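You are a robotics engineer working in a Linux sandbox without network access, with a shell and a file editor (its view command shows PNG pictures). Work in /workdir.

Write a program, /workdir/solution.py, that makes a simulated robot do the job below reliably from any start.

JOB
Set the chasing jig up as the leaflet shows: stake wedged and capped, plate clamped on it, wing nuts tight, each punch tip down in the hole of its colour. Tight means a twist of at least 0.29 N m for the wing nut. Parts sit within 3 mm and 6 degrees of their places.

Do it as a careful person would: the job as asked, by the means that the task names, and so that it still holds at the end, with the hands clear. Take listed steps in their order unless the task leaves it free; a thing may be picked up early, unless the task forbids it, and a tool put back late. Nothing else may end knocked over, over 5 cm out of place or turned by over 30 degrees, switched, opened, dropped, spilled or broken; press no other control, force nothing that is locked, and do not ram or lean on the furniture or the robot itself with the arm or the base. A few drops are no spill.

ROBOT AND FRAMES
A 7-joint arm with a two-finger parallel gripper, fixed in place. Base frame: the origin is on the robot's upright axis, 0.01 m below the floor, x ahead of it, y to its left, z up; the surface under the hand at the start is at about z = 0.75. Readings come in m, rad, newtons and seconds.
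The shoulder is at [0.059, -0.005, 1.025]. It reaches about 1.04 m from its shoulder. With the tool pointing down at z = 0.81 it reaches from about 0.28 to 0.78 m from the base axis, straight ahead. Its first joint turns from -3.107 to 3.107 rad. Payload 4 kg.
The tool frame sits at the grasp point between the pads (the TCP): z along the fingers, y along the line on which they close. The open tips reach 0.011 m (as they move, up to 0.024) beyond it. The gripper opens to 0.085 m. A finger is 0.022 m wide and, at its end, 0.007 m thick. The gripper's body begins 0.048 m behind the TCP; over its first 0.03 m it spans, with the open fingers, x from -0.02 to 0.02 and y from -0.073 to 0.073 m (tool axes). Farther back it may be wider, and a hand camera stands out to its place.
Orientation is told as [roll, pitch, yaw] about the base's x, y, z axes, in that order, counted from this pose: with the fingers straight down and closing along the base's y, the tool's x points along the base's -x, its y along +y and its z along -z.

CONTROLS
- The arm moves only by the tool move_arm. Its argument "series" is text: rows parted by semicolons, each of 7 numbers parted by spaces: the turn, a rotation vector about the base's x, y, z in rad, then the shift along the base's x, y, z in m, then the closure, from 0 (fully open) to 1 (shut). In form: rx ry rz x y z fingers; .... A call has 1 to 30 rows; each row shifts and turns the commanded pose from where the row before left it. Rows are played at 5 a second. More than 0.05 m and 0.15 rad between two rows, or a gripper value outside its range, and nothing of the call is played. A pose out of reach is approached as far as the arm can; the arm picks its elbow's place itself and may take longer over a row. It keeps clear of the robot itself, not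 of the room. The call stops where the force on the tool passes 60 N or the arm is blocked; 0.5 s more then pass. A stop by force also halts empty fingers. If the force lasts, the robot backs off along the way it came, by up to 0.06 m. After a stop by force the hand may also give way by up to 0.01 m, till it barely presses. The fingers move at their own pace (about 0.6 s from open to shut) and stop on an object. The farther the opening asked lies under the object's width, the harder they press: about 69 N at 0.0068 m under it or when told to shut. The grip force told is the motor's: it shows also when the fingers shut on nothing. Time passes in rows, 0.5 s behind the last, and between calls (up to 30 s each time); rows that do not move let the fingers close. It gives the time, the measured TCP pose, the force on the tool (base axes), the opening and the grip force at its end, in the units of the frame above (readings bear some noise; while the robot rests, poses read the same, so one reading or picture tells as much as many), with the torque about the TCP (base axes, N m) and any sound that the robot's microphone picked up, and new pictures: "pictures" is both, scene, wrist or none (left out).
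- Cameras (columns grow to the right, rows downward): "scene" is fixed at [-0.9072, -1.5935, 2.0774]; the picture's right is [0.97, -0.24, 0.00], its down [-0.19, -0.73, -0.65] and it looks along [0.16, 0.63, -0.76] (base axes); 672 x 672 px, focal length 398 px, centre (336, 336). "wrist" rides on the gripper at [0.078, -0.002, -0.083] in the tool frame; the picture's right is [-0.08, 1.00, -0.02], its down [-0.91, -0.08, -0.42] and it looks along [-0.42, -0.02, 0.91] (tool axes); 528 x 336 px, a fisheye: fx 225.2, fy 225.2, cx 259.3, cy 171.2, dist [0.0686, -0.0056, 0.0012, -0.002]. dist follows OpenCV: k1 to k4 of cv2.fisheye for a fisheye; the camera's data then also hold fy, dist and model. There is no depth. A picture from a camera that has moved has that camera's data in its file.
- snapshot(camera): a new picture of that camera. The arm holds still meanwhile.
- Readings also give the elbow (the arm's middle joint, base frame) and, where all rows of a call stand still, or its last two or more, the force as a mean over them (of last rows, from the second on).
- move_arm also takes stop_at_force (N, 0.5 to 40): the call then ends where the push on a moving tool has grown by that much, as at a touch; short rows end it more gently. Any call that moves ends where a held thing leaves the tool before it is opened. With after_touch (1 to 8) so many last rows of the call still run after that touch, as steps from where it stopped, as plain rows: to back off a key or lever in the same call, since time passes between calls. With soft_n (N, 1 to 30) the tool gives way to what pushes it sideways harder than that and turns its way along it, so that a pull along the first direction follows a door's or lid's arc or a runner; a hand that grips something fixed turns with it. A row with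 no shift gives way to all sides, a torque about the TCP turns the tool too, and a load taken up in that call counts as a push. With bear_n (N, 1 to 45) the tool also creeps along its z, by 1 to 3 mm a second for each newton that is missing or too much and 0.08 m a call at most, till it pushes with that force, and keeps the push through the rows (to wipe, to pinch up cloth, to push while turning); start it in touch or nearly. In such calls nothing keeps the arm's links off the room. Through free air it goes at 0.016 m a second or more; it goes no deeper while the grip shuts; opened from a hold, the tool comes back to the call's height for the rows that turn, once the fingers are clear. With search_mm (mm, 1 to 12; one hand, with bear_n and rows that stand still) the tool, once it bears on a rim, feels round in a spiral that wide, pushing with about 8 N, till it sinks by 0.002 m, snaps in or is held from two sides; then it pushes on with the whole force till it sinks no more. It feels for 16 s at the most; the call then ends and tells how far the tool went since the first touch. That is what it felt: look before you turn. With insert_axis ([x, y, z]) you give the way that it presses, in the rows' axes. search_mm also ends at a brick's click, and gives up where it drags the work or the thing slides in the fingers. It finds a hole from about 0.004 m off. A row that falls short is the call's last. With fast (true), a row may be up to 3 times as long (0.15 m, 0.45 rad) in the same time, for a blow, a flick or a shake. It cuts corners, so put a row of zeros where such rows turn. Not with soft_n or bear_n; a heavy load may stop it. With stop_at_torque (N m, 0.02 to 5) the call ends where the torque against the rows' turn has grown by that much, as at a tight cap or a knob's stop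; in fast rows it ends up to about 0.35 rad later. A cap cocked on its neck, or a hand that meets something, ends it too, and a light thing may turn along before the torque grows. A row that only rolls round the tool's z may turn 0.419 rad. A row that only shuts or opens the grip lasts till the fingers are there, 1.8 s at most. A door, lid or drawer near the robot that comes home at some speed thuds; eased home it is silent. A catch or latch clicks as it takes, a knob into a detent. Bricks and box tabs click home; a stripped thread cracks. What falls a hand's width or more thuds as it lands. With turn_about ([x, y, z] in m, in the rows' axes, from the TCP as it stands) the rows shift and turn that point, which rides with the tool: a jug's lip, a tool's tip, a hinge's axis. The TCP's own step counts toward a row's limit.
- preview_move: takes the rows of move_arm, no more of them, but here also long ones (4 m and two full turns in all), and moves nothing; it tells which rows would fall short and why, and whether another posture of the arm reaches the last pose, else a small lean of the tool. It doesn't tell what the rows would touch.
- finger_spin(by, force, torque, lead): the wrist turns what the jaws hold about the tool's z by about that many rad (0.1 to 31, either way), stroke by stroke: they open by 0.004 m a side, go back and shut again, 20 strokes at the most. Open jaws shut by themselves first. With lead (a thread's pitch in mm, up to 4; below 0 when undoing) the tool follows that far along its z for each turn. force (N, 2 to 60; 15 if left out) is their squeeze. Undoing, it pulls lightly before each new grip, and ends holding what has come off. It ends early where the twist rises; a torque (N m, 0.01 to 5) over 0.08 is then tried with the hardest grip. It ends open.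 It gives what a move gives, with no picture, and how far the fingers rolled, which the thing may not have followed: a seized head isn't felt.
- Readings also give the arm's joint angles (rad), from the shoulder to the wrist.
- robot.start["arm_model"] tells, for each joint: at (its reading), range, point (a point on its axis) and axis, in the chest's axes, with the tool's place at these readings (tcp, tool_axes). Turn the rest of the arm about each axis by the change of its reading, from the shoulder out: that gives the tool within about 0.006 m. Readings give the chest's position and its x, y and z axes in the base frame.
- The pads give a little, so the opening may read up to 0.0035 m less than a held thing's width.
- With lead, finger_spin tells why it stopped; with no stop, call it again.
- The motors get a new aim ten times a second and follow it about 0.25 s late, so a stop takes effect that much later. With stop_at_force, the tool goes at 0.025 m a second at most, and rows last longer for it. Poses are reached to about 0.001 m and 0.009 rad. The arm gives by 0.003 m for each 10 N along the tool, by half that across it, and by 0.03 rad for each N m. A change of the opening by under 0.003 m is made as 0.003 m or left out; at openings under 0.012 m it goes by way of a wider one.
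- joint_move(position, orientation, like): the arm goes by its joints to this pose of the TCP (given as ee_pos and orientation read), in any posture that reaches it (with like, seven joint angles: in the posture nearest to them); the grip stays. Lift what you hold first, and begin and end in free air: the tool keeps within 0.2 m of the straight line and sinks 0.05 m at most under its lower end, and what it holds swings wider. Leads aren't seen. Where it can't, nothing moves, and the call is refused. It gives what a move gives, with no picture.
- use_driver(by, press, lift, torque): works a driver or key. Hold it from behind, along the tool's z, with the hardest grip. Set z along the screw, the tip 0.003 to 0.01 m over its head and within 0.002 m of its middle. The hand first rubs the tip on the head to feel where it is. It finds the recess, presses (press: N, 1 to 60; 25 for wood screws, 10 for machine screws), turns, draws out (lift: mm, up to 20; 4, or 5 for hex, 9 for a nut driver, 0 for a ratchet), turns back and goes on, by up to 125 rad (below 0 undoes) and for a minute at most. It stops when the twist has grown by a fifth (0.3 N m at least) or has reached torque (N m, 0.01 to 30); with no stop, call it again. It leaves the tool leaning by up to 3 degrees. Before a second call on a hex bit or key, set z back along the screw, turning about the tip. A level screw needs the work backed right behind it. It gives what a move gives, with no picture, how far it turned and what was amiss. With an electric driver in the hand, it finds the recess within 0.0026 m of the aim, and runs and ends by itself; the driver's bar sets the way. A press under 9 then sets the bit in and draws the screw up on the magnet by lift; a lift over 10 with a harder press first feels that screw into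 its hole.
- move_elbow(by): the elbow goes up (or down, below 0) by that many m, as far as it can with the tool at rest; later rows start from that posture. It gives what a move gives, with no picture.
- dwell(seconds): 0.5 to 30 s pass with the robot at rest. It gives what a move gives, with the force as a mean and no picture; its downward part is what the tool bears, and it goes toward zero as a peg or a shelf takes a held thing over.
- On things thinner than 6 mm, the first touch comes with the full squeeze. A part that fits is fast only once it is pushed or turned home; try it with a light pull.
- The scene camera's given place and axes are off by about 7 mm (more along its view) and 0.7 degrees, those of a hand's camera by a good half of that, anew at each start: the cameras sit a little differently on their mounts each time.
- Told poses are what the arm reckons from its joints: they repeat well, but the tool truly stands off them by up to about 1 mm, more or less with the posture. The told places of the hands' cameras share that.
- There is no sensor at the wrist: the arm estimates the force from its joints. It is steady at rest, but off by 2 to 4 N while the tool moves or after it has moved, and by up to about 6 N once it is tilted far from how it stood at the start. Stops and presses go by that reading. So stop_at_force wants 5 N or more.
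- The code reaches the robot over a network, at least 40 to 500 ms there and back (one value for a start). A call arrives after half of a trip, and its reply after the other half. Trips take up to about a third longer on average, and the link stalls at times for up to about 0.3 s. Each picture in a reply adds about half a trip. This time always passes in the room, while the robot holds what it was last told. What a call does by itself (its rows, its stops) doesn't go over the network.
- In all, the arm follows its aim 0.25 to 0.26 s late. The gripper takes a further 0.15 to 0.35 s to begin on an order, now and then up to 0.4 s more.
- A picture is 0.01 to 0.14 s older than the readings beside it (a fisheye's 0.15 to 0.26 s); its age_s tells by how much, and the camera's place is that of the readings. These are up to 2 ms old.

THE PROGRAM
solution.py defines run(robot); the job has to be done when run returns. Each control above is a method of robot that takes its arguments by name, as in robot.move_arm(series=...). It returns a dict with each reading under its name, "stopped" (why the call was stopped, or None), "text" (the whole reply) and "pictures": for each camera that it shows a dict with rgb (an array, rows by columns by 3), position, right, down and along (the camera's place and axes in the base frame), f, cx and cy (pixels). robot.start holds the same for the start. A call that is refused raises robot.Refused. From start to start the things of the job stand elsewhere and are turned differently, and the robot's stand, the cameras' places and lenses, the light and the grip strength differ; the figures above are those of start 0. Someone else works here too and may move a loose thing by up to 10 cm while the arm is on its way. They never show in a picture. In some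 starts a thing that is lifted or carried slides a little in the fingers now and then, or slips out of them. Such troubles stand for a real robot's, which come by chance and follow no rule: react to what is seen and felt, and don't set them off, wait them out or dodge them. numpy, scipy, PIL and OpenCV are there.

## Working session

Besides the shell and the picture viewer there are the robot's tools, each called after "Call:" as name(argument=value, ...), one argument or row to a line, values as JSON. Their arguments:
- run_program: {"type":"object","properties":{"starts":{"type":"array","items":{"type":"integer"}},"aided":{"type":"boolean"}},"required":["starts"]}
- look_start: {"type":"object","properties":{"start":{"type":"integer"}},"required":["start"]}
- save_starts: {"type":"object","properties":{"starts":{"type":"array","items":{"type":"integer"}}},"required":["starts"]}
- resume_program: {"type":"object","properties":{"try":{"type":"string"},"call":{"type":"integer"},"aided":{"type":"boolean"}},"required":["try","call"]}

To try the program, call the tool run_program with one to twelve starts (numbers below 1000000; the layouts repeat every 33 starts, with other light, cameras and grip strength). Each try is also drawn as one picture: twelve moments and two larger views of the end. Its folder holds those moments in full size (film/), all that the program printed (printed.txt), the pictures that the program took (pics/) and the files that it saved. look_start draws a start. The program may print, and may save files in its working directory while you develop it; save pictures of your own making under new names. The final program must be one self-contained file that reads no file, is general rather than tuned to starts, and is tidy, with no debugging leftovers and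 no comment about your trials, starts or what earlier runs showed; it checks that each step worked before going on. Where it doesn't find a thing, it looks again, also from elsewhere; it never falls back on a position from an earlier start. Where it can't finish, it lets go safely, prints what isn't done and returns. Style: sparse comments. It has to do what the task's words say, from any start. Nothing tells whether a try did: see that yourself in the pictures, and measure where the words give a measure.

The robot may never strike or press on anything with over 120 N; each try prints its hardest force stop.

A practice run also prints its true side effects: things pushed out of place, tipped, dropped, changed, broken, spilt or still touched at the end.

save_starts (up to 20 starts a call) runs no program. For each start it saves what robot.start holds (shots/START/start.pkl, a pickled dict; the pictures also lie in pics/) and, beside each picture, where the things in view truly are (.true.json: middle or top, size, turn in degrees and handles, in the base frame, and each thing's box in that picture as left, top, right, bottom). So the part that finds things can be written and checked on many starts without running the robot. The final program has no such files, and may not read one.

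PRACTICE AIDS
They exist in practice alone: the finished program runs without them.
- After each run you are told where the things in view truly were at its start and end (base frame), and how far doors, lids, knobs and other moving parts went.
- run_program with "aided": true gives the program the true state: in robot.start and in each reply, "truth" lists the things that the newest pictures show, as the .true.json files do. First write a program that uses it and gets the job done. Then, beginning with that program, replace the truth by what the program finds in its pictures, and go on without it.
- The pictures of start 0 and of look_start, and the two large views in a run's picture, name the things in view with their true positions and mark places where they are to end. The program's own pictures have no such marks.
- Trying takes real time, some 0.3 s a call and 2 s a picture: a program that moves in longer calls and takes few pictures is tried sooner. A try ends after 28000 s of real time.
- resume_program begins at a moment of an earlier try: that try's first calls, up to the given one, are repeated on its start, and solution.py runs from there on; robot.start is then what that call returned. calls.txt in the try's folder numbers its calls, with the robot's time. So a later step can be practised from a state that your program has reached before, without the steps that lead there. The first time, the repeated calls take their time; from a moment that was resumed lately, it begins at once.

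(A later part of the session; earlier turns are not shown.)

```bash
cd /workdir && cat src/j_job.py src/f_bench.py
```

```text
# ---------------------------------------------------------------- the job

STAKE_SEAT, WEDGE_SEAT, CAP_SEAT, PLATE_SEAT, PUNCH_SEAT = 32, -19, 96, 112.5, BOARD_TOP
DOG_TOP, HUB = POST_TOP + 9.8, 14.8
# The twist to aim at and the least to accept, in N m; both allow for the error of the torque reading.
TWIST, TIGHT = 0.6, 0.45
TRIES = 10


class Job(Handler):
    def seat(self, x, y, z, frame=np.eye(4)):
        return self.bench.jig @ frame @ pose(np.array([x, y, z]) * JIG.mm)

    def nearest(self, things, kind, T):
        things = [thing for thing in things if thing.kind is kind]
        if not things:
            self.survey()
            raise Trouble(f"no {kind.name} was found")
        return min(things, key=lambda thing: norm(thing.middle - T[:3, 3]))

    def fetch(self, thing, goals, way=-EZ):
        """Takes a thing in a grasp that suits one of the goals, and gives that goal."""
        for _ in range(4):
            self.inspect(thing)
            move = self.plan(thing, goals, way)
            if not move:
                self.drag(thing)
                continue
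            grasp, target, final = move
            self.take(thing, grasp)
            if final:
                return target
            self.set_down(target)
        raise Trouble(f"the {thing.kind.name} could not be taken the right way")

    def confirm(self, thing, goal):
        """Checks that a thing sits in its place, with further looks if the first leaves doubt."""
        bench, view = self.bench, self.arm.look()
        for _ in range(3):
            score, seen = refined(thing.kind, [goal], [view], unhidden(bench.others(thing)))
            log('confirm', thing.kind.name, round(score, 2), ((seen.T - goal)[:3, 3] / MM).round(1), terr(Thing(thing.kind, goal)))  #D
            draw(view, [Thing(thing.kind, goal)])  #D
            if score > 0.45 and norm((seen.T - goal)[:3, 3]) < 0.003:
                thing.T = goal
                return bench.file(thing, bench.placed)
            self.shunned.append(view.tool)
            view = self.look_at(apply(goal, thing.kind.middle), (0.19, 0.24), lambda ray: 8 * (ray[2] + 0.75) ** 2, thing)
        raise Trouble(f"the {thing.kind.name} is not in its place")

    def fit_part(self, kind, goals, depth):
        self.fit_thing(self.nearest(self.bench.loose, kind, goals[0]), goals, depth)

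    def fit_thing(self, thing, goals, depth):
        goal = self.fetch(thing, goals)
        self.insert(goal, -EZ, depth * JIG.mm)
        self.let_go()
        self.confirm(thing, goal)

    def push(self, thing, options, past, force):
        """Pushes a thing with the side of the shut fingers; an option is a cost, the point to end at, and the way."""
        arm, moves = self.arm, []
        for (cost, end, way), yaw, tilt in itertools.product(options, (0, np.pi), np.arange(-10, 41, 10) * DEG):
            R = rot(EZ * bearing(way)) @ rot(-EY * tilt) @ hand(yaw)
            T = pose(end - R @ [0.011 * np.sign(R[:, 0] @ way), 0, tip_reach(0)], R)
            cost += abs(tilt - (10 * DEG if thing.kind is WEDGE else 0)) * 3 + self.dislike(T)
            moves.append((cost, [(shifted(T, way * by), 0, 1) for by in (0.004, -0.026)], (T, way)))
        _, move = self.terrain(thing).cheapest(moves)
        if not move:
            raise Trouble(f"there is no room to push the {thing.kind.name}")
        T, way = move
        arm.jaws(0)
        self.travel(shifted(T, -way * 0.026), T)
        arm.settle(shifted(T, -way * 0.025))
        left = arm.press(T, way, force, past, 0.002)
        log('pushed', thing.kind.name, round(left / MM, 1), arm.force, 'lean', round(lean(T) / DEG))  #D
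        arm.move(-way * 0.015)
        arm.move(EZ * 0.04)
        arm.jaws(0.06)
        return left

    def stake(self):
        self.fit_part(STAKE, spun(self.seat(0, 0, STAKE_SEAT), (0, np.pi)), BLOCK_TOP - STAKE_SEAT)

    def feed_wedge(self):
        goal, way = self.seat(-34, 0, SLOT_FLOOR + 1), self.bench.jig[:3, 0]
        wedge = self.nearest(self.bench.loose, WEDGE, goal)
        self.fetch(wedge, [goal], way)
        self.insert(goal, unit(way - 0.035 * EZ), 66 * JIG.mm)
        self.let_go()
        self.bench.file(wedge, self.bench.placed)

    def drive_wedge(self):
        goal = self.seat(WEDGE_SEAT, 0, SLOT_FLOOR)
        wedge = self.nearest(self.bench.placed, WEDGE, goal)
        if self.push(wedge, [(0, apply(goal, np.array([-60.5, 0, 9]) * JIG.mm), goal[:3, 0])], 0.012, 9) > 0.004:
            raise Trouble("the wedge did not go home")
        self.confirm(wedge, goal)

    def cap(self):
        self.fit_part(CAP, spun(self.seat(0, 0, CAP_SEAT), ALL_ROUND), 9)

    def lay_plate(self):
        goals = spun(self.seat(0, 0, PLATE_SEAT), ALL_ROUND)
        plate = self.nearest(self.bench.loose, PLATE, goals[0])
        goal = self.fetch(plate, goals)
        self.carry(shifted(goal, EZ * 0.05), goal)
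        keep_case(self, self.arm.look())  #D
        log('plate', terr(Thing(PLATE, self.arm.tool @ self.held.hold)), self.arm.gap, self.arm.tool[:3, 2])  #D
        self.check_grip()
        left = self.arm.press(self.held.tool_for(goal), -EZ, 6, 0.0)
        log('plate down', round(left / MM, 1), self.arm.force)  #D
        if left > 0.012:
            raise Trouble("the plate did not come down on the cap")
        self.let_go()
        self.bench.file(plate, self.bench.placed)

    def centre_plate(self):
        bench, goal = self.bench, self.seat(0, 0, PLATE_SEAT)
        plate = self.nearest(bench.placed, PLATE, goal)
        for tolerance in np.array([1.2, 1.4, 1.6, 2, 2.4]) * MM:
            self.arm.jaws(OPEN)
            view = self.look_down(goal[:3, 3], (0.22, 0.26))
            score, seen = refined(PLATE, [shifted(goal, by) for by in (ORIGIN, *lifted(circle(0.006, n=6), 0))],
                                  [view], unhidden(bench.others(plate)))
            off, plate.T = (seen.T - goal)[:3, 3], seen.T
            log('plate at', round(score, 2), (off / MM).round(1), terr(seen))  #D
            if score < 0.5:
                break
            if norm(off) < tolerance:
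                return
            self.push(plate, [(20 * (1 + unit(off) @ way), goal[:3, 3] + (EZ * 11 - way * 79.2) * JIG.mm, way) for way in ANY], 0, 8)
        raise Trouble("the plate is not centred")

    def dog(self, post):
        self.fit_part(DOG, [self.seat(STUD, 0, POST_TOP, post)], STUD_TOP - POST_TOP)

    def nut_on_stud(self, nut, view, post):
        """Sees how a nut on its stud is turned, and gives its height above the dog."""
        seat, keep = self.seat(STUD, 0, DOG_TOP, post), unhidden(self.bench.others(nut))
        poses = [Fit(NUT.shape, [view], lambda x: seat @ flat(x[:3], x[3]), [0, 0, height, yaw],
                     [0.0002, 0.0002, 0.004, 0.2], (6, 4, 3, 2), keep).T for height in (0, 0.004, 0.008) for yaw in ALL_ROUND[:12]]
        score, T = max(((agreement(NUT.shape, T, [view], keep)[0], T) for T in poses), key=lambda pair: pair[0])
        log('on stud', round(score, 2), ((T - seat)[:3, 3] / MM).round(1), terr(Thing(NUT, T)))  #D
        draw(view, [Thing(NUT, T)])  #D
        if score < 0.35:
            raise Trouble("the wing nut is not seen on its stud")
        nut.T = T
        return (T - seat)[2, 3]

    def start_nut(self, post):
        goals = spun(self.seat(STUD, 0, STUD_TOP - 4, post), ALL_ROUND)
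        nut = self.nearest(self.bench.loose, NUT, goals[0])
        self.fetch(nut, goals)
        self.insert(min(goals, key=lambda T: abs(posture(self.held.tool_for(T))[6] - 1.5)), -EZ, 4 * JIG.mm)
        self.arm.twist(-np.pi, bear_n=4, stop_at_torque=0.5)
        self.let_go()
        self.nut_on_stud(nut, self.arm.look(), post)
        self.bench.file(nut, self.bench.placed)

    def tighten_nut(self, post):
        """Turns a nut by its hub in half turns; once it bites, the pads' edges drive the wings."""
        arm, wide = self.arm, 39 * NUT.mm + 0.012
        spot = self.seat(STUD, 0, DOG_TOP + 3, post)[:3, 3] + EZ * tip_reach(HUB * NUT.mm)
        nut = self.nearest(self.bench.placed, NUT, pose(spot))
        first = (yaw_of(nut.T) - bearing(spot)) % np.pi
        T = pose(spot, hand(bearing(spot) + np.pi / 2 + first))
        arm.jaws(wide)
        self.travel(shifted(T, EZ * 0.03), T)
        self.nut_on_stud(nut, arm.look(), post)
        idle = [arm.torque]
        if abs(nut.T[:3, 0] @ T[:3, 0]) > 0.2 or not arm.line(T, stop_at_force=9):
            raise Trouble("the fingers did not get round the wing nut")
        for stroke in [first] + [np.pi] * 20:
            arm.settle(pose(spot, hand(bearing(-arm.tool[:3, 0]))))
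            idle.append(arm.torque)
            arm.jaws(0.004)
            free = arm.twist(-stroke, stop_at_torque=0.4)
            log('stroke', round(stroke, 1), free, round(arm.torque - np.mean(idle), 2), round(arm.gap / MM, 1), arm.joints[[0, 6]])  #D
            if not free or arm.torque > np.mean(idle) + 0.35:
                break
            arm.jaws(wide)
            arm.twist(np.pi)
        twists = [0, 0]
        while min(twists[-2:]) < TWIST and len(twists) < 26:
            arm.twist(-3 * DEG)
            twists.append(arm.torque - np.mean(idle))
        log('twists', np.round(twists, 2))  #D
        borne = arm.torque
        arm.jaws(wide)
        borne -= arm.torque
        log('borne', round(borne, 2))  #D
        arm.move(EZ * 0.03)
        if self.nut_on_stud(nut, arm.look(), post) > 0.004 or borne < TIGHT:
            raise Trouble("the wing nut is not tight")

    def punch(self, hole):
        goals = spun(self.seat(*HOLES[hole], PUNCH_SEAT), ALL_ROUND)
        punch = self.nearest([thing for thing in self.bench.loose if thing.hole == hole], PUNCH, goals[0])
        self.fit_thing(punch, goals, RACK_TOP - PUNCH_SEAT)

    def steps(self):
        steps = [("find the jig", self.find_jig), ("find the parts", self.survey), ("set the stake", self.stake),
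                 ("feed the wedge", self.feed_wedge), ("drive the wedge", self.drive_wedge), ("cap the stake", self.cap),
                 ("lay the plate", self.lay_plate), ("centre the plate", self.centre_plate)]
        steps += [(f"set dog {i}", functools.partial(self.dog, post)) for i, post in enumerate(POSTS, 1)]
        for i, post in enumerate(POSTS, 1):
            steps += [(f"start wing nut {i}", functools.partial(self.start_nut, post)),
                      (f"tighten wing nut {i}", functools.partial(self.tighten_nut, post))]
        return steps + [(f"rack punch {i + 1}", functools.partial(self.punch, i)) for i in range(len(HOLES))]

    def attempt(self, step):
        """Does a step, and after a trouble puts things straight and does it again."""
        trouble, self.shunned = None, []
        for failures in range(TRIES):
            self.leniency = 0.02 * failures
            try:
                if self.held:
                    self.put_back()
                if isinstance(trouble, Gone):
                    self.find_again(trouble.thing)
                return step()
            except Trouble as error:
                trouble = error
                log('TROUBLE', error)  #D
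        raise trouble

    def withdraw(self):
        """Sets down whatever is held, and lifts the hand clear."""
        arm = self.arm
        if self.held:
            with contextlib.suppress(Trouble):
                self.put_back()
        if self.held:
            arm.move(-EZ * (arm.tool[2, 3] - self.bench.z), stop_at_force=6)
            self.let_go()
        arm.line(above(arm.aim, arm.aim[2, 3] + 0.14))


def run(robot):
    robot = Spy(robot)  #D
    job = Job(robot)
    steps = job.steps()
    steps = dev_begin(job, steps)  #D
    try:
        while steps:
            dev_step(job, steps)  #D
            job.attempt(steps[0][1])
            del steps[0]
        print("The chasing jig is set up.")
    except Exception as trouble:
        log(traceback.format_exc(-2))  #D
        print(f"Stopped because {trouble}. Not done: {', '.join(name for name, _ in steps)}.")
    job.withdraw()
    dev_end(job)  #D


# ---------------------------------------------------------------- the bench

WALL, EASEL = 1.0, 0.34
SLOTS = (-64.5, -21.5, 21.5, 64.5)


def opened(mask, radius):
    return cv2.morphologyEx(mask.astype(np.uint8), cv2.MORPH_OPEN, disc(int(radius / CELL))) > 0


def colour_at(points, views, keep):
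    """The chroma of the more strongly coloured of the looks that the views had at some points."""
    colours = []
    for view in views:
        uv = view.project(points)
        seen = keep(points, view.eye) & (sample(view.clear, uv) > 0.99)
        if seen.mean() > 0.5:
            colours.append(np.median(chroma(sample(view.rgb, uv[seen])), axis=0) - view.optics.green)
    return np.median(sorted(colours, key=norm)[len(colours) // 2:], axis=0) if colours else np.zeros(2)


def band_colour(punch, views, keep):
    points = apply(punch.T, np.outer([68, 71, 74], EZ) * PUNCH.mm)
    return colour_at(points, [view for view in views if abs(unit(view.eye - points[2]) @ punch.T[:3, 2]) < 0.92], keep)


def rating(thing, views, keep):
    """From about 0.7 up, the views show the thing there."""
    support, contrast, colour = agreement(thing.kind.shape, thing.T, views, keep)
    if thing.kind is PUNCH:
        return support + np.clip(norm(band_colour(thing, views, keep)) - 0.35, -0.3, 0.3)
    warmth = colour[0] - colour[1]
    off_colour = {STAKE: warmth - 0.25, DOG: warmth - 0.2, CAP: 0.4 - warmth}.get(thing.kind, 0)
    return support + contrast / 2 - np.clip(3 * off_colour, 0, 0.6)


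def refined(kind, poses, views, keep):
    """The rating of the thing that fits best near one of some guessed poses, and that thing."""
    things = [Thing(kind, settle(kind, T, views, keep)) for T in poses]
    return max(((rating(thing, views, keep), thing) for thing in things), key=lambda pair: pair[0])


def has_room(thing, others):
    """Whether a thing could be there without sharing its place with another."""
    points = apply(thing.T, thing.kind.shape.points * 0.8 + thing.kind.middle * 0.2)
    return not any(other.kind.shape.contains(apply(inv(other.T), points)).mean() > 0.03 for other in others)


class Bench:
    """What is known of the table: the jig with the parts on it, loose things, and the heights of all else."""

    def __init__(self, jig, views):
        self.jig, self.z = jig, jig[2, 3]
        self.grid = level_grid(jig[:3, 3], 0.85, CELL)
        self.placed, self.loose = [Thing(JIG, jig)], []
        rings = [apply(jig, lifted(circle(10.5, x, y, 8), RACK_TOP) * JIG.mm) for x, y in HOLES]
        self.ring_colours = unit(np.array([colour_at(ring, views, unhidden(self.placed)) for ring in rings]))
        self.chart(views)

    def others(self, thing=None):
        return [other for other in self.placed + self.loose if other is not thing]

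    def file(self, thing, among):
        """Lists a thing among the placed or the loose ones."""
        for things in (self.placed, self.loose):
            things[:] = [other for other in things if other is not thing]
        among.append(thing)

    def cells(self, points):
        return (points[..., :2] - self.grid[0, 0, :2]) / CELL

    def at(self, image, points):
        i, j = np.clip(np.round(self.cells(points)).astype(int), 0, len(image) - 1).T
        return image[i, j]

    def chart(self, views):
        """Maps the table top. Beyond it stands a wall, what is broad slopes like the leaflet, and the rest is low."""
        odd, weight = top_view(views, self.grid, solids_of(self.others()), lambda view, uv: sample(view.oddness, uv)[..., None])
        covered = cv2.dilate(self.relief(self.others()), disc(4)) > self.z
        seen = weight > 0.004
        odd = np.where(seen, odd[..., 0], 4) * ~covered
        plain = opened(odd < 1.1, 0.016) | covered
        labels, _ = ndimage.label(plain | (norm(self.grid - apply(self.jig, EX * 0.1)) < 0.34))
        top = np.argwhere(plain & (labels == self.at(labels, self.jig[:3, 3])))
        corners = cv2.boxPoints(cv2.minAreaRect(top.astype(np.float32)))
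        self.table, aisle = np.zeros((2, *odd.shape), np.uint8)
        fill(self.table, corners, 1)
        fill(aisle, np.vstack([corners, corners - self.jig[:2, 0] / CELL]), 1)
        odd *= self.table
        beyond = (ndimage.distance_transform_edt(aisle == 0) * CELL > 0.07) & (norm(self.grid[..., :2]) > 0.6)
        broad, low = opened(~opened(odd < 1.1, 0.008), 0.05), opened(seen & (odd > 2.5), 0.012)
        self.bulky = opened(low, 0.02) | broad | beyond
        self.clutter = np.float32(self.z + np.select([beyond, broad, low], [WALL, self.ramp(broad), 0.05]))

    def ramp(self, area):
        """Heights that rise from the front edge of an area behind the jig, more steeply than the leaflet does."""
        back, side, _ = np.moveaxis(apply(inv(self.jig), self.grid), 2, 0)
        lanes, area = ((side - side.min()) / 0.01).astype(int), area & (back > 0.17)
        front = np.ones(lanes.max() + 1)
        np.minimum.at(front, lanes[area], back[area])
        depth = back - ndimage.minimum_filter(front, 13)[lanes]
        return np.where(depth < 0, 0.1, np.minimum(0.006 + 2 * depth, EASEL))

    def relief(self, things):
        heights = np.zeros(self.grid.shape[:2], np.float32)
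        for solid in sorted(solids_of(things), key=lambda solid: solid[:, 2].max()):
            fill(heights, self.cells(solid), solid[:, 2].max())
        return heights

    def hole_for(self, punch, views):
        """The number of the hole whose ring has the colour of a punch's band; None where no band shows."""
        colour = band_colour(punch, views, unhidden(self.others(punch)))
        return np.argmax(self.ring_colours @ colour) if norm(colour) > 0.45 else None

    def find(self, kind, views, centre, half, area, count, known):
        """Ratings and things of a kind that may lie in an area near a point; what is mostly hidden counts for little."""
        keep = unhidden(known)
        for T in guesses(kind, views, centre, half, known, functools.partial(self.at, area), count):
            near = best_views(views, apply(T, kind.middle))
            score, thing = refined(kind, [T], near, keep)
            shown = max((keep(apply(thing.T, kind.hull), view.eye).mean() for view in near), default=0)
            yield score - 2 * max(0, 0.55 - shown), thing

    def sightings(self, thing, views, centre, reach, least):
        """Where a thing may be, on any level patch near a point, the likeliest first."""
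        known, found = self.others(thing), []
        relief, near = np.maximum(self.relief(known), self.z), norm(self.grid[..., :2] - centre[:2]) < reach
        for z in np.unique(relief[near]):
            if (opened(relief == z, 0.014) & near).any():
                found += [(score + 0.2 * (z > self.z + MM), seen) for score, seen in
                          self.find(thing.kind, views, np.r_[centre[:2], z], reach, (relief == z) & near, 3, known)]
        found = sorted((pair for pair in found if pair[0] > least and has_room(pair[1], known)), key=lambda pair: -pair[0])
        for score, seen in found[:1]: log('sighted', thing.kind.name, reach, round(score, 2), describe(seen), round((seen.floor - self.z) / MM), terr(seen))  #D
        return [seen for _, seen in found]

    def take_stock(self, views, least):
        """Finds the things that are still on the table, the large ones first."""
        self.loose, left = [], {kind: kind.count - sum(thing.kind is kind for thing in self.placed) for kind in KINDS}
        for group in ((PLATE, STAND, KEEPER), (CAP, STAKE), (WEDGE, DOG, NUT), (PUNCH,)):
            self.chart(views)
            area = cv2.dilate(self.table, np.ones((121, 121))) if PLATE in group else self.table
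            area = (area > 0) & (self.relief(self.others()) < self.z) & ~(self.bulky & (NUT in group or PUNCH in group))
            found = [pair for kind in group if left[kind] > 0
                     for pair in self.find(kind, views, self.jig[:3, 3], 0.7, area, left[kind] + 4, self.others())]
            for score, thing in sorted(found, key=lambda pair: -pair[0]):
                if score > least and left[thing.kind] > 0 and has_room(thing, self.others()):
                    left[thing.kind] -= 1
                    self.loose.append(thing)
                    thing.score = score  #D
                    if thing.kind is STAND:
                        self.loose += [Thing(PUNCH, thing.T @ pose(np.array([x, 0, 6]) * STAND.mm)) for x in SLOTS]
            for punch in (thing for thing in self.loose if thing.kind is PUNCH and thing.hole is None):
                punch.hole = self.hole_for(punch, best_views(views, punch.middle, 8))
                left[PUNCH] -= punch.hole is not None
        self.chart(views)
```

```bash
cd /workdir && cat src/b_parts.py src/d_see.py; cat dev/sum.sh dev/res.sh dev/lg.sh; ls runs | tail -15
```

```text
# ---------------------------------------------------------------- models

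ORIGIN = (0, 0, 0)
FRONT = pose(R=np.array([[0, 0, -1], [-1, 0, 0], [0, 1, 0]]))
SIDE = pose(R=rot(EX * np.pi / 2))
POSTS = [flat(ORIGIN, k * 120 * DEG) for k in range(3)]
HOLES = [(-50.6 + 44.7 * k, -158.3) for k in range(4)]
BOARD_TOP, BLOCK_TOP, RACK_TOP, POST_TOP, STUD_TOP = 23.1, 82.4, 71.9, 131.1, 154.5
BLOCK, STUD, SLOT_FLOOR = 38.9, 95.3, 44


def draw_jig(shape):
    shape.prism(rect(-96.7, 134.8, -184.1, 130.1), 0, BOARD_TOP)
    shape.prism(rect(-BLOCK, BLOCK, -BLOCK, BLOCK), BOARD_TOP, BLOCK_TOP)
    shape.mark(rect(-9.8, 9.8, -11.8, 11.8), BLOCK_TOP)
    shape.mark(rect(-6.2, 6.2, SLOT_FLOOR, 60.4), BLOCK, FRONT)
    post = np.array([(82.2, BOARD_TOP), (118.1, BOARD_TOP), (118.1, POST_TOP), (84.6, POST_TOP), (82.2, 126)])
    for T in POSTS:
        shape.prism(post, -12.3, 12.3, T @ SIDE)
        shape.prism(circle(3.1, STUD, n=12), POST_TOP, STUD_TOP, T, smooth=True, foot=False)
    shape.prism(rect(-69.4, 102.7, -175.5, -141.1), BOARD_TOP, RACK_TOP)
    for x, y in HOLES:
        shape.mark(circle(14.2, x, y, 16), RACK_TOP)
        shape.mark(circle(6.8, x, y, 12), RACK_TOP)
    for x, y in rect(-83, 121, -170, 116):
        shape.solid(np.vstack([lifted(circle(9, x, y, 6), z) for z in (BOARD_TOP, BOARD_TOP + 7)]))


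def draw_stake(shape):
    shape.prism(circle(24, n=36), 50.4, 73.2, smooth=True)
    shape.prism(rect(-9.8, 9.8, -11.6, 11.6), 0, 50.4, top=False)
    for yaw in (0, np.pi):
        shape.mark(rect(-6.5, 6.5, 10.8, 29.2), 9.8, flat(ORIGIN, yaw) @ FRONT)


def draw_wedge(shape):
    shape.prism(np.array([(-60.5, 0), (60.5, 0), (60.5, 9.8), (-60.5, 19.2)]), -5.8, 5.8, SIDE)


def draw_cap(shape):
    shape.prism(circle(28.2, n=48), 0, 16.3, smooth=True)


def draw_plate(shape):
    shape.prism(circle(79.2, n=64), 17, 18.4, smooth=True, hollow=True)
    floor, rim = circle(51, n=12), circle(78, n=12)
    shape.solid(np.vstack([lifted(floor, z) for z in (0, 1.4)]))
    for i in range(12):
        shape.solid(np.vstack([lifted(ring[[i - 1, i]], z + dz) for ring, z in ((floor, 0), (rim, 17)) for dz in (0, 1.3)]))


def draw_dog(shape):
    half = [(-25.7, 4.6), (-15.3, 10.5), (22.9, 10.5)]
    shape.prism(np.array([(x, -y) for x, y in half] + half[::-1]), 0, 9.8)
    shape.mark(circle(4.2, n=14), 9.8)
    shape.mark(circle(2.6, 15.3, n=10), 9.8)


def draw_nut(shape):
    shape.prism(circle(7.4), 0, 10.6, smooth=True)
    shape.mark(circle(7.4), 10.6)
    shape.mark(circle(3.3, n=14), 10.6)
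    wing = np.array([(6.8, 2.8), (13, 5.5), (18.4, 10.2), (19.2, 14), (18.7, 18.3), (16, 19.8), (11.8, 19), (6.8, 10.6)])
    for yaw in (0, np.pi):
        shape.prism(wing, -1.7, 1.7, flat(ORIGIN, yaw) @ FRONT, smooth=True)


def draw_punch(shape):
    shape.prism(circle(5.9), 0, 24, smooth=True, top=False, taper=0.25)
    shape.prism(circle(5.9), 24, 94.2, smooth=True, foot=False)
    for z in (24, 65.5, 88.5):
        shape.belt(circle(6.1), z)


def draw_stand(shape):
    shape.prism(rect(-89.5, 89.5, -29, 29), 0, 50.5)


def draw_keeper(shape):
    shape.prism(rect(-38.5, 38.5, -38.5, 38.5), 0, 38)


class Kind:
    """A kind of thing. A rest is a tilt and a spin that it can lie at, and the turn after which it looks the same."""

    def __init__(self, name, count, draw, step, rests):
        self.name, self.count, self.draw, self.step, self.angles = name, count, draw, step, np.array(rests) * DEG

    def resize(self, scale):
        self.mm = scale * MM
        self.shape = Shape(self.step, self.mm)
        self.draw(self.shape)
        self.shape.finish()
        self.corners = np.vstack(self.shape.corners)
        self.hull = np.vstack([self.corners, self.shape.points[::3]])
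        self.middle = (self.corners.min(axis=0) + self.corners.max(axis=0)) / 2
        self.radius = norm(self.corners - self.middle).max()
        self.rests = [(resting(self, rot(EY * tilt) @ rot(EZ * spin)), period) for tilt, spin, period in self.angles]


def resting(kind, R, spot=ORIGIN):
    """The pose of a thing with these axes that touches the level of a spot, with its middle above it."""
    return pose(spot - np.r_[(R @ kind.middle)[:2], (kind.corners @ R[2]).min()], R)


JIG = Kind("jig", 1, draw_jig, 6, [])
STAKE = Kind("stake", 1, draw_stake, 2, [(0, 0, 0), (74.3, 0, 360), (76.2, 90, 360), (79, 40, 360), (79, -40, 360), (180, 0, 90)])
WEDGE = Kind("wedge", 1, draw_wedge, 3, [(0, 0, 360)])
CAP = Kind("cap", 1, draw_cap, 3, [(0, 0, 0)])
PLATE = Kind("plate", 1, draw_plate, 6, [(0, 0, 0)])
DOG = Kind("dog", 3, draw_dog, 2, [(0, 0, 360)])
NUT = Kind("wing nut", 3, draw_nut, 1.5, [(0, 0, 180), (90, 0, 360), (90, 17, 360), (90, -17, 360), (121, 0, 360)])
PUNCH = Kind("punch", 4, draw_punch, 2, [(90, 0, 360)])
STAND = Kind("punch stand", 1, draw_stand, 6, [(0, 0, 180)])
KEEPER = Kind("keeper", 1, draw_keeper, 6, [(0, 0, 90), (90, 0, 180)])
KINDS = [JIG, STAKE, WEDGE, CAP, PLATE, DOG, NUT, PUNCH, STAND, KEEPER]


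class Thing:
    def __init__(self, kind, T):
        self.kind, self.T, self.moves, self.hole = kind, T, 0, None

    @property
    def middle(self):
        return apply(self.T, self.kind.middle)

    @property
    def floor(self):
        return apply(self.T, self.kind.corners)[:, 2].min()


def solids_of(things, level=0.0):
    """The corners of those solids of some things that reach above a level."""
    solids = [apply(thing.T, corners) for thing in things for corners in thing.kind.shape.corners]
    return [solid for solid in solids if solid[:, 2].max() > level]


def unhidden(things):
    """A test for which points an eye sees past these things."""
    def keep(points, eye):
        seen = np.ones(len(points), bool)
        for thing in things:
            back = inv(thing.T)
            seen &= ~thing.kind.shape.hides(apply(back, points), apply(back, eye))
        return seen
    return keep


# ---------------------------------------------------------------- finding things

CELL = 2 * MM
# How far the height, roll and tilt of a lying thing may be off its rest.
ROLLING = {NUT: (1e-4, 0.03, 1e-6), STAKE: (3e-4, 0.3, 0.01)}


def level_grid(centre, half, cell):
    steps = np.arange(-round(half / cell), round(half / cell) + 1) * cell
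    return centre + steps[:, None, None] * EX + steps[None, :, None] * EY


def peaks(score, size, floor):
    spots = np.argwhere((score == ndimage.maximum_filter(score, size)) & (score > floor))
    return spots[np.argsort(-score[tuple(spots.T)])]


def fill(image, corners, value):
    """Paints the hull of some (row, column) positions."""
    cv2.fillConvexPoly(image, cv2.convexHull(np.round(corners[:, 1::-1] * 16).astype(np.int32)), value, shift=4)


def sized_pose(x):
    return flat(x[:3], x[3]) @ np.diag([x[4], x[4], x[4], 1])


def jig_guesses(view, table):
    """Jig poses (x, y, z, yaw, scale) that put the rack on four dark holes in a row."""
    grid = level_grid(np.r_[view.eye[:2], table + RACK_TOP * MM], 0.42, 1.5 * MM)
    uv = view.project(grid)
    light = np.log(cv2.GaussianBlur(sample(view.rgb, uv).max(axis=2), (0, 0), 1.2) + 10)
    around = [np.roll(light, step, (0, 1)) for step in np.round(circle(7, n=10)).astype(int)]
    score = (np.min(around, axis=0) - light) * (sample(view.clear, uv) > 0.99)
    holes = grid[tuple(peaks(score, 13, 0.25)[:25].T)]
    for a, b in itertools.permutations(holes, 2):
        scale = norm(b - a) / ((HOLES[3][0] - HOLES[0][0]) * MM)
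        if 0.8 < scale < 1.3 and all(norm(holes - a - (b - a) * t).min() < 0.005 for t in (1 / 3, 2 / 3)):
            T = flat(a, bearing(b - a))
            yield np.r_[apply(T, -np.r_[HOLES[0], RACK_TOP] * MM * scale), yaw_of(T), scale]


def features(view, uv):
    return np.dstack([edge_field(sample(view.rgb, uv)), view.foreign(uv)])


def top_view(views, grid, solids, layers=features):
    """Layers on a level grid, blended from the views past some solids, and how well each cell was seen."""
    total, weights = np.zeros(grid.shape, np.float32), np.zeros(grid.shape[:2], np.float32)
    for view in views:
        reach = 1.3 * (view.eye[2] - grid[0, 0, 2])
        rows = np.flatnonzero(np.abs(grid[:, 0, 0] - view.eye[0]) < reach)
        cols = np.flatnonzero(np.abs(grid[0, :, 1] - view.eye[1]) < reach)
        if min(len(rows), len(cols)) < 5:
            continue
        near = np.s_[rows[0]:rows[-1] + 1, cols[0]:cols[-1] + 1]
        uv, rays = view.project(grid[near]), view.eye - grid[near]
        weight = sample(view.clear * ~view.cover(solids, 1), uv) * (0.3 / norm(rays)) ** 4 * unit(rays)[..., 2] ** 6
        total[near] += weight[..., None] * layers(view, uv)
        weights[near] += weight
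    return total / (weights[..., None] + 1e-3), weights


def template(kind, T, size):
    """What `top_view` would show of a thing near the origin."""
    index, _ = kind.shape.visible(apply(inv(T), 2 * EZ))
    spots = np.round(apply(T, kind.shape.points[index])[:, :2] / CELL).astype(int) + size
    angles = 2 * bearing(T[:3, :3] @ kind.shape.tangents[index].T)
    image = np.zeros((2 * size + 1, 2 * size + 1, 3), np.float32)
    np.add.at(image, tuple(spots.T), np.c_[np.cos(angles), np.sin(angles), 0 * angles] / len(index))
    inside = np.zeros(image.shape[:2], np.uint8)
    for corners in kind.shape.corners:
        fill(inside, apply(T, corners) / CELL + size, 1)
    ring = cv2.dilate(inside, disc(3)) - inside
    image[..., 2] = (inside / inside.sum() - ring / ring.sum()) / 2
    return image


def guesses(kind, views, centre, half, known, allowed, count):
    """Likely poses of a thing that rests at the height of `centre`: for each way it can lie, a few spots and turns."""
    size = int(kind.radius / CELL) + 5
    grid, solids = level_grid(centre, half + size * CELL, CELL), solids_of(known, centre[2] + MM)
    for rest, period in kind.rests:
        index, _ = kind.shape.visible(apply(inv(rest), 2 * EZ))
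        seen, _ = top_view(views, grid + EZ * np.median(apply(rest, kind.shape.points[index])[:, 2]), solids)
        yaws = np.linspace(0, period, int(period * min(size / 3, 10)) + 1, endpoint=False)
        patterns = [template(kind, flat(ORIGIN, yaw) @ rest, size) for yaw in yaws]
        spots = peaks(functools.reduce(np.maximum, (cv2.matchTemplate(seen, p, cv2.TM_CCORR) for p in patterns)), size, 0.28)
        for i, j in np.maximum(spots[allowed(grid[tuple(spots.T + size)])][:count] - 5, 0):
            window = seen[i:i + 2 * size + 11, j:j + 2 * size + 11]
            scores = np.array([cv2.matchTemplate(window, p, cv2.TM_CCORR) for p in patterns])
            floor = 0.8 * scores.max()
            while scores.max() > floor:
                k, di, dj = np.unravel_index(scores.argmax(), scores.shape)
                scores[abs(wrap(yaws - yaws[k], period or 1)) < 35 * DEG] = 0
                yield flat(grid[i + di + size, j + dj + size], yaws[k]) @ rest


def settle(kind, T, views, keep, reaches=(5, 3, 2, 2)):
    """The best fitting pose near T. A thing keeps its height and tilt, unless it lies on a round side."""
    def place(x):
        return shifted(turned(T @ flat(ORIGIN, x[3]), np.cross(EZ, T[:3, 2]) * x[4] + EZ * x[5], middle), x[:3])

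    middle = apply(T, kind.middle)
    play = ROLLING[kind] if kind in ROLLING and abs(T[2, 2]) < 0.4 else (1e-4, 1e-6, 1e-6)
    return Fit(kind.shape, views, place, np.zeros(6), [0.005, 0.005, *play, 0.2], reaches, keep).T


def best_views(views, point, count=3):
    clear = [view for view in views if sample(view.clear, view.project(point[None]))[0] > 0.99]
    return sorted(clear, key=lambda view: norm(view.eye - point))[:count]
#!/bin/bash
# sum.sh RUNNUMBER : troubles and last step of each start
for d in /workdir/runs/$(printf %03d $1)_start*; do echo "## $(basename $d): $(grep "] =====" $d/log.txt | tail -1 | cut -c1-70)"; grep -E "TROUBLE|DROPPED|SLID|searched|Error|again${2:+|$2}" $d/log.txt | cut -c1-150 | head -${3:-14}; done
#!/bin/bash
# res.sh RUNDIR STEP [extra files] : builds solution.py that resumes from the saved state
cd /workdir; f=$(ls runs/$1/state_$2_*.bin | head -1); echo "STATE='$(cat $f)'" > /tmp/state.py; shift; shift
dev/exp.sh /tmp/state.py "$@"; echo $f
#!/bin/bash
# lg.sh RUNDIR from to [width]
awk -F'[][]' -v a=$2 -v b=$3 '$2>=a && $2<=b' /workdir/runs/$1/log.txt | grep -v "stroke" | sed 's/np.float64//g;s/np.int64//g' | cut -c1-${4:-150}
045_start117
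045_start119
046_start112
047_start113
048_start121
048_start122
048_start123
048_start124
048_start125
048_start126
048_start127
048_start128
048_start129
048_start130
048_start131
```

```bash
cd /workdir && grep -n "=====" runs/048_start123/log.txt | tail -5; awk '/===== .*rack punch 1/{f=1} f' runs/048_start123/log.txt | sed 's/np.float64//g;s/np.int64//g' | cut -c1-170 | grep -v "^ *$" | head -120
```

```text
167:[465] ===== 14 tighten wing nut 2 t 959.4 cpu 77
186:[554] ===== 15 start wing nut 3 t 1118.8 cpu 79
205:[597] ===== 16 tighten wing nut 3 t 1202.8 cpu 82
224:[674] ===== 17 rack punch 1 t 1352.6 cpu 83
393:[1015] ===== end t 2407.2
[674] ===== 17 rack punch 1 t 1352.6 cpu 83
[679] punch 1.03 0 | err [-0.8  0.6  0.2] yaw 20.3 tilt 0 red
[679] plan punch 0.0
[682] hover punch 0.97 [-0.3  0.   0. ] | err [-1.   0.6  0.2] yaw 18.7 tilt 0 red
[684] gripped punch 0.7 81.4 lean 0
[690] reseat punch 0.84 1.09 [-0.  -1.1 -9. ] [ 0.   1.2 -0. ] | err [-0.4  0.3 13.2] yaw 15.3 tilt 1 red gap 0.3
[690] jig shift [ 0.1 -0.5  0. ] 0.83
[694] pressed 14.6 [-0.5  0.4 14.6] [-1.5 -0.6 -1.8]
[696] searched 14.3 [-0.1  1.9 14.3] [-1.7 -3.6 -1.5]
[698] reseat punch 0.86 1.06 [ 0.2 -2.5 -8.8] [0.1 3.1 0. ] | err [-1.2  1.8 13.3] yaw 15.4 tilt 2 red gap 0.3
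[698]    SLID | err [-1.  -0.6  4.5] yaw 15.4 tilt 2 red
[698] jig shift [ 0.1 -0.5  0. ] 0.87
[702] pressed 5.2 [-0.1 -0.4  5.2] [-2.  -1.9 -1.3]
[704] searched 5.2 [-2.3  1.4  5.2] [-1.  -1.4 -1. ]
[706] reseat punch 0.98 1.13 [ 0.2 -2.3 -8.1] [ 0.1  2.9 -0.1] | err [-1.3  2.8 13.5] yaw 14.8 tilt 2 red gap 0.3
[706] jig shift [ 0.  -0.6  0. ] 0.83
[710] pressed 14.2 [-0.4  0.1 14.2] [-0.6  0.7 -1.7]
[712] searched 14.2 [-0.3  0.6 14.2] [-1.4 -1.1 -1.4]
[713] TROUBLE the punch did not go in
[719] reseat punch 0.91 1.19 [  0.   -1.2 -11.3] [-0.1  1.5 -0. ] | err [ 0.1 -0.7 15.4] yaw 15.2 tilt 1 red gap 0.3
[719]    SLID | err [ 0.2 -1.9  4. ] yaw 15.2 tilt 1 red
[719] jig shift [ 0.4 -0.  -0. ] 0.64
[723] pressed 4.2 [-0.1 -1.7  4.2] [-0.5 -3.  -3.2]
[725] searched 4.1 [1.  0.6 4.1] [-5.7 -3.1 13.1]
[727] reseat punch 1.0 1.26 [ -0.2  -3.4 -11.5] [-0.4  4.5  0. ] | err [ 0.2  0.5 14.9] yaw 15.3 tilt 1 red gap 0.3
[727]    SLID | err [ 0.  -2.9  3.4] yaw 15.3 tilt 1 red
[727] jig shift [ 0.5 -0.  -0. ] 0.61
[730] pressed 52.6 [ 0.6  0.8 52.6] [-2.3 -0.5 -0.5]
[732] searched 3.8 [ 0.1 -2.4  3.8] [-4.3 -1.4  6.3]
[734] reseat punch 1.04 1.33 [ -0.1  -1.3 -13.2] [-0.2  0.6 -0.1] | err [-0.   0.1 15.4] yaw 15.5 tilt 3 red gap 0.3
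[734] jig shift [ 0.4  0.2 -0. ] 0.65
[738] pressed 15.4 [ 0.6 -0.4 15.4] [-1.   1.  -0.7]
[740] searched 15.4 [ 2.4  2.2 15.4] [-2.3 -1.9 -0.6]
[741] TROUBLE the punch did not go in
[746] reseat punch 1.0 1.24 [  0.1  -2.8 -11.6] [-0.2  3.7  0. ] | err [ 0.   0.6 15.2] yaw 15.3 tilt 1 red gap 0.3
[746] jig shift [ 0.6  0.2 -0. ] 0.63
[750] pressed 15.4 [ 0.1  0.7 15.4] [-2.1 -1.  -0.4]
[752] searched 15.2 [ 1.5  2.9 15.2] [-1.7 -2.3 -1.7]
[754] reseat punch 0.96 1.34 [ -0.5  -1.9 -13.3] [-0.4  2.1  0. ] | err [ 1.1  0.3 14.5] yaw 15.2 tilt 1 red gap 0.3
[754]    SLID | err [ 0.6 -1.6  1.2] yaw 15.2 tilt 1 red
[754] jig shift [ 0.3  0.  -0. ] 0.63
[757] pressed 1.9 [-0.1 -0.8  1.9] [-3.1 -1.8  3.7]
[761] punch 1.07 0 | err [-0.1 -0.2  0.2] yaw 20.5 tilt 2 red
[761] plan punch 0.0
[765] hover punch 0.97 [ 0.2 -0.6 -0. ] | err [ 0.  -0.8  0.2] yaw 21.9 tilt 2 red
[767] gripped punch 0.7 81.3 lean 0
[773] reseat punch 1.18 1.21 [-0.1 -0.1  3.1] [-0.1  0.9 -0. ] | err [ 0.2 -0.8 18.4] yaw 30.0 tilt 2 red gap 0.3
[773] jig shift [ 0.1 -0.5  0. ] 0.86
[777] pressed 18.8 [ 0.2 -0.3 18.8] [-1.1 -0.1 -1.9]
[779] searched 18.7 [ 1.   2.  18.7] [-1.2 -0.1 -2.3]
[781] reseat punch 1.04 1.23 [ -0.4  -3.2 -14.8] [-0.2  3.2  0. ] | err [ 0.6  1.6 18.5] yaw 30.1 tilt 1 red gap 0.3
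[781]    SLID | err [ 0.2 -1.6  3.6] yaw 30.2 tilt 1 red
[781] jig shift [ 0.2 -0.6  0. ] 0.87
[785] pressed 4.0 [ 0.5 -0.6  4. ] [-1.2 -0.4 -1.8]
[787] searched 3.9 [1.6 1.3 3.9] [-3.  -2.1 -1.2]
[789] reseat punch 0.83 1.03 [ -0.4  -4.1 -10.9] [-0.3  4.9  0. ] | err [ 0.6  3.1 18. ] yaw 30.0 tilt 1 red gap 0.3
[789] jig shift [ 0.3 -0.5  0. ] 0.85
[793] pressed 18.4 [-0.4  0.1 18.4] [-0.5  0.9 -1.3]
[795] searched 18.3 [ 0.4  2.1 18.3] [-1.1 -0.5 -1.6]
[796] TROUBLE the punch did not go in
[802] reseat punch 1.08 1.39 [ -0.2  -2.9 -13. ] [ 0.   3.5 -0. ] | err [-0.5  0.5 19.2] yaw 30.2 tilt 1 red gap 0.3
[802]    SLID | err [-0.6 -2.4  6.2] yaw 30.3 tilt 1 red
[802] jig shift [ 0.6  0.4 -0. ] 0.63
[806] pressed 6.4 [ 0.2 -0.4  6.4] [-1.2 -1.1 -1.3]
[808] searched 6.2 [1.5 2.4 6.2] [-2.   0.  -1.5]
[810] reseat punch 0.7 1.17 [ -1.   -4.7 -11.9] [-0.4  5.7  0. ] | err [ 0.7  3.3 19.4] yaw 29.6 tilt 1 red gap 0.3
[810]    SLID | err [-0.3 -1.4  7.5] yaw 29.5 tilt 1 red
[810] jig shift [ 0.6  0.3 -0. ] 0.65
[814] pressed 7.3 [-0.2 -1.2  7.3] [-2.  -0.2 -1. ]
[816] searched 7.2 [0.9 1.7 7.2] [-2.1  0.2 -0.9]
[818] reseat punch 0.72 1.15 [ -1.1  -6.1 -11.7] [-0.5  8.4  0. ] | err [ 0.9  4.  19.3] yaw 30.5 tilt 1 red gap 0.3
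[818] jig shift [ 0.4  0.3 -0. ] 0.64
[822] pressed 19.3 [-0.1 -1.3 19.3] [-2.5 -0.3 -0.8]
[824] searched 18.7 [ 1.9  2.2 18.7] [-2.1  0.1 -1.5]
[825] TROUBLE the punch did not go in
[830] reseat punch 1.06 1.18 [ -1.5  -3.2 -12.4] [-0.8  3.5  0. ] | err [ 1.7  1.3 18.5] yaw 29.5 tilt 1 red gap 0.3
[830] jig shift [ 0.5  0.2 -0. ] 0.57
[834] pressed 18.8 [ 0.   0.1 18.8] [-0.1  0.3 -0.9]
[836] searched 18.6 [ 1.   2.3 18.6] [-2.  -0.9 -0.8]
[838] reseat punch 1.02 1.27 [ -0.8  -3.3 -13.4] [-0.4  3.8  0. ] | err [ 0.6  0.9 17.9] yaw 29.5 tilt 1 red gap 0.3
[838]    SLID | err [-0.2 -2.4  4.5] yaw 29.6 tilt 1 red
[838] jig shift [ 0.6  0.3 -0. ] 0.59
[841] pressed 53.6 [ 0.9  0.  53.6] [-0.6  0.  -2.5]
[843] searched 5.0 [1.5 1.9 5. ] [-5.8 -3.8 14.5]
[845] reseat punch 0.83 1.26 [ -0.8  -4.8 -11.6] [-0.3  6.   0. ] | err [ 0.9  2.6 19. ] yaw 29.6 tilt 1 red gap 0.3
[845] jig shift [ 0.5  0.2 -0. ] 0.66
[849] pressed 18.8 [-0.2 -0.6 18.8] [-0.8 -0.1 -1.6]
[851] searched 18.3 [ 1.   0.9 18.3] [-1.   0.4 -2. ]
[852] TROUBLE the punch did not go in
[857] reseat punch 1.06 1.22 [ -0.7  -1.4 -11.6] [-0.3  0.6  0. ] | err [ 1.2  0.4 18.5] yaw 30.2 tilt 2 red gap 0.3
[857] jig shift [ 0.7  0.3 -0. ] 0.58
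[861] pressed 18.4 [ 0.4 -0.1 18.4] [-0.5 -0.1 -1.7]
[863] searched 18.2 [ 1.6  2.1 18.2] [-0.2 -0.1 -2. ]
[865] reseat punch 1.06 1.32 [ -0.8  -3.2 -13.8] [-0.4  3.5  0. ] | err [ 0.6  0.9 18. ] yaw 29.5 tilt 1 red gap 0.3
[865]    SLID | err [-0.3 -2.3  4.2] yaw 29.5 tilt 1 red
[865] jig shift [ 0.5  0.  -0. ] 0.61
[869] pressed 4.6 [ 0.5 -0.5  4.6] [-1.7  0.3 -0.8]
[871] searched 4.2 [1.8 1.6 4.2] [-6.1 -2.5 13.8]
[873] reseat punch 0.81 1.15 [ -0.8  -4.1 -10.9] [-0.4  5.   0. ] | err [ 0.5  2.9 18.4] yaw 30.5 tilt 1 red gap 0.3
[873] jig shift [ 0.5  0.3 -0. ] 0.62
[877] pressed 18.0 [ 0.2 -1.1 18. ] [-1.3  0.8 -1.1]
[879] searched 18.0 [ 2.  1. 18.] [-1.  -1.4 -1.3]
[880] TROUBLE the punch did not go in
[885] reseat punch 1.12 1.27 [ -0.5  -1.4 -11. ] [-0.2  0.7  0. ] | err [ 0.6  0.2 18.4] yaw 29.5 tilt 1 red gap 0.3
[885] jig shift [ 0.6  0.2 -0. ] 0.61
[889] pressed 18.1 [ 0.   0.1 18.1] [ 0.1  1.6 -1. ]
[891] searched 18.0 [ 0.8  2.7 18. ] [-0.7  0.5 -2.2]
[893] reseat punch 1.03 1.24 [ -1.   -3.1 -11.8] [-0.5  3.8 -0. ] | err [ 0.7  1.4 17.5] yaw 30.5 tilt 0 red gap 0.3
[893]    SLID | err [-0.2 -1.7  5.6] yaw 30.5 tilt 0 red
[893] jig shift [ 0.6  0.2 -0. ] 0.61
[897] pressed 6.1 [-0.  -0.4  6.1] [-1.6 -0.7 -1. ]
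[899] searched 5.9 [1.6 2.  5.9] [-6.8 -2.  15.1]
[901] reseat punch 0.88 1.3 [ -0.7  -4.9 -10.3] [-0.3  5.6 -0.1] | err [ 0.7  2.8 18.3] yaw 30.4 tilt 0 red gap 0.3
[901] jig shift [ 0.6  0.3 -0. ] 0.63
[905] pressed 17.9 [-0.1 -1.3 17.9] [-0.4  1.3 -0.9]
[907] searched 17.7 [ 0.9  0.8 17.7] [-0.9 -0.6 -2.2]
[908] TROUBLE the punch did not go in
[913] reseat punch 1.05 1.28 [ -0.7  -2.7 -11.7] [-0.4  3.3  0. ] | err [ 0.6  0.2 17.4] yaw 29.5 tilt 1 red gap 0.3
[913] jig shift [ 0.5  0.2 -0. ] 0.61
[917] pressed 17.9 [ 1.2  0.1 17.9] [-1.6 -0.1 -1.2]
```

```bash
cd /workdir && tail -48 runs/048_start123/log.txt | sed 's/np.float64//g;s/np.int64//g' | grep -v "jig shift" | cut -c1-170
```

```text
[945] pressed 17.6 [ 1.5 -0.5 17.6] [-0.7  0.7 -2.5]
[947] searched 17.6 [ 2.9  1.5 17.6] [-0.7  0.4 -1.8]
[949] reseat punch 0.99 1.28 [ -0.8  -5.1 -14.9] [-0.3  6.6  0. ] | err [ 1.1  1.4 17.3] yaw 30.3 tilt 1 red gap 0.3
[949]    SLID | err [ 0.3 -3.7  2.4] yaw 30.5 tilt 1 red
[953] pressed 50.8 [ 0.8  0.1 50.8] [-2.5  0.6 -1.5]
[955] searched 49.0 [ 1.7 -3.3 49. ] [-1.8 -0.2 -0.7]
[957] reseat punch 1.12 1.4 [ -0.3   2.9 -11.3] [-0.2 -5.1 -0. ] | err [ 0.4 -4.8 16.3] yaw 30.5 tilt 12 red gap 0.3
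[960] pressed 65.1 [ 4.3 -0.6 65.1] [-1.1 -0.2 -1.6]
[962] searched 61.7 [ 3.8  0.6 61.7] [-1.3 -0.3 -2.1]
[963] TROUBLE the punch did not go in
[968] reseat punch 0.37 0.8 [  0.2   8.  -10.5] [  0.1 -12.3   0. ] | err [ -0.1 -12.4  14.5] yaw 29.6 tilt 18 red gap 0.3
[968]    SLID | err [ 0.1 -4.4  4. ] yaw 30.2 tilt 18 red
[971] pressed 53.9 [-0.8  0.5 53.9] [-1.3  0.1 -1. ]
[973] searched 5.1 [ 2.5 -3.4  5.1] [-3.3  1.   5.4]
[975] reseat punch 0.24 0.97 [ -0.4   5.4 -15.7] [-0.3 -8.9  0.1] | err [-0.1 -9.3 17.2] yaw 30.7 tilt 5 red gap 0.3
[975]    SLID | err [-0.5 -3.9  1.5] yaw 30.1 tilt 5 red
[979] pressed 49.9 [-0.2 -0.1 49.9] [-2.6  0.2 -2.6]
[982] searched 44.5 [ 1.2 -3.  44.5] [-2.2  0.6 -1.8]
[984] reseat punch 0.51 0.68 [ 0.  -0.9 -1. ] [0.  3.2 0. ] | err [  0.7 -20.1  13.3] yaw 30.6 tilt 21 red gap 0.3
[989] pressed -0.8 [-1.2  8.6 -0.8] [-2.1  2.3 -0.5]
[994] punch -0.35 None | err [-24.3  43.4   0.2] yaw -2.7 tilt 0 gre
[1014] stock [('keeper', (1.16)), ('punch stand', (1.12)), ('punch', (1)), ('punch', (3)), ('punch', (2)), ('punch', None), ('punch', (0))]
[1014] TROUBLE the punch is not where it was
[1014] Traceback (most recent call last):
  File "solution.py", line 1343, in inspect
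    return self.inspect_punch(thing, keep)
           ~~~~~~~~~~~~~~~~~~^^^^^^^^^^^^^
  File "solution.py", line 1358, in inspect_punch
    raise Trouble("the punch is not where it was")
<run_path>.Trouble: the punch is not where it was

[1015] ===== end t 2407.2
[1017] END stake | err [-0.9 -0.9 -0.9] yaw 0.2 tilt 0 
[1017] END wedge | err [-0.5 -0.9 -0.2] yaw 0.2 tilt 1 
[1017] END cap | err [-0.9 -0.9 -0. ] yaw -13.8 tilt 0 
[1017] END plate | err [-0.8 -0.3  0.1] yaw 38.1 tilt 0 
[1017] END dog | err [-0.   0.7 -0.2] yaw -0.8 tilt 0 
[1017] END dog | err [-0.6 -1.  -0.2] yaw 0.2 tilt 0 
[1017] END dog | err [-1.  -0.4 -0.2] yaw 0.2 tilt 0 
[1017] END wing nut | err [-0.8 -0.4 -1.6] yaw 0.5 tilt 0 
[1017] END wing nut | err [ 0.2 -0.3 -1. ] yaw 0.3 tilt 0 
[1017] END wing nut | err [ 0.2  0.  -1.1] yaw 0.5 tilt 0 
```

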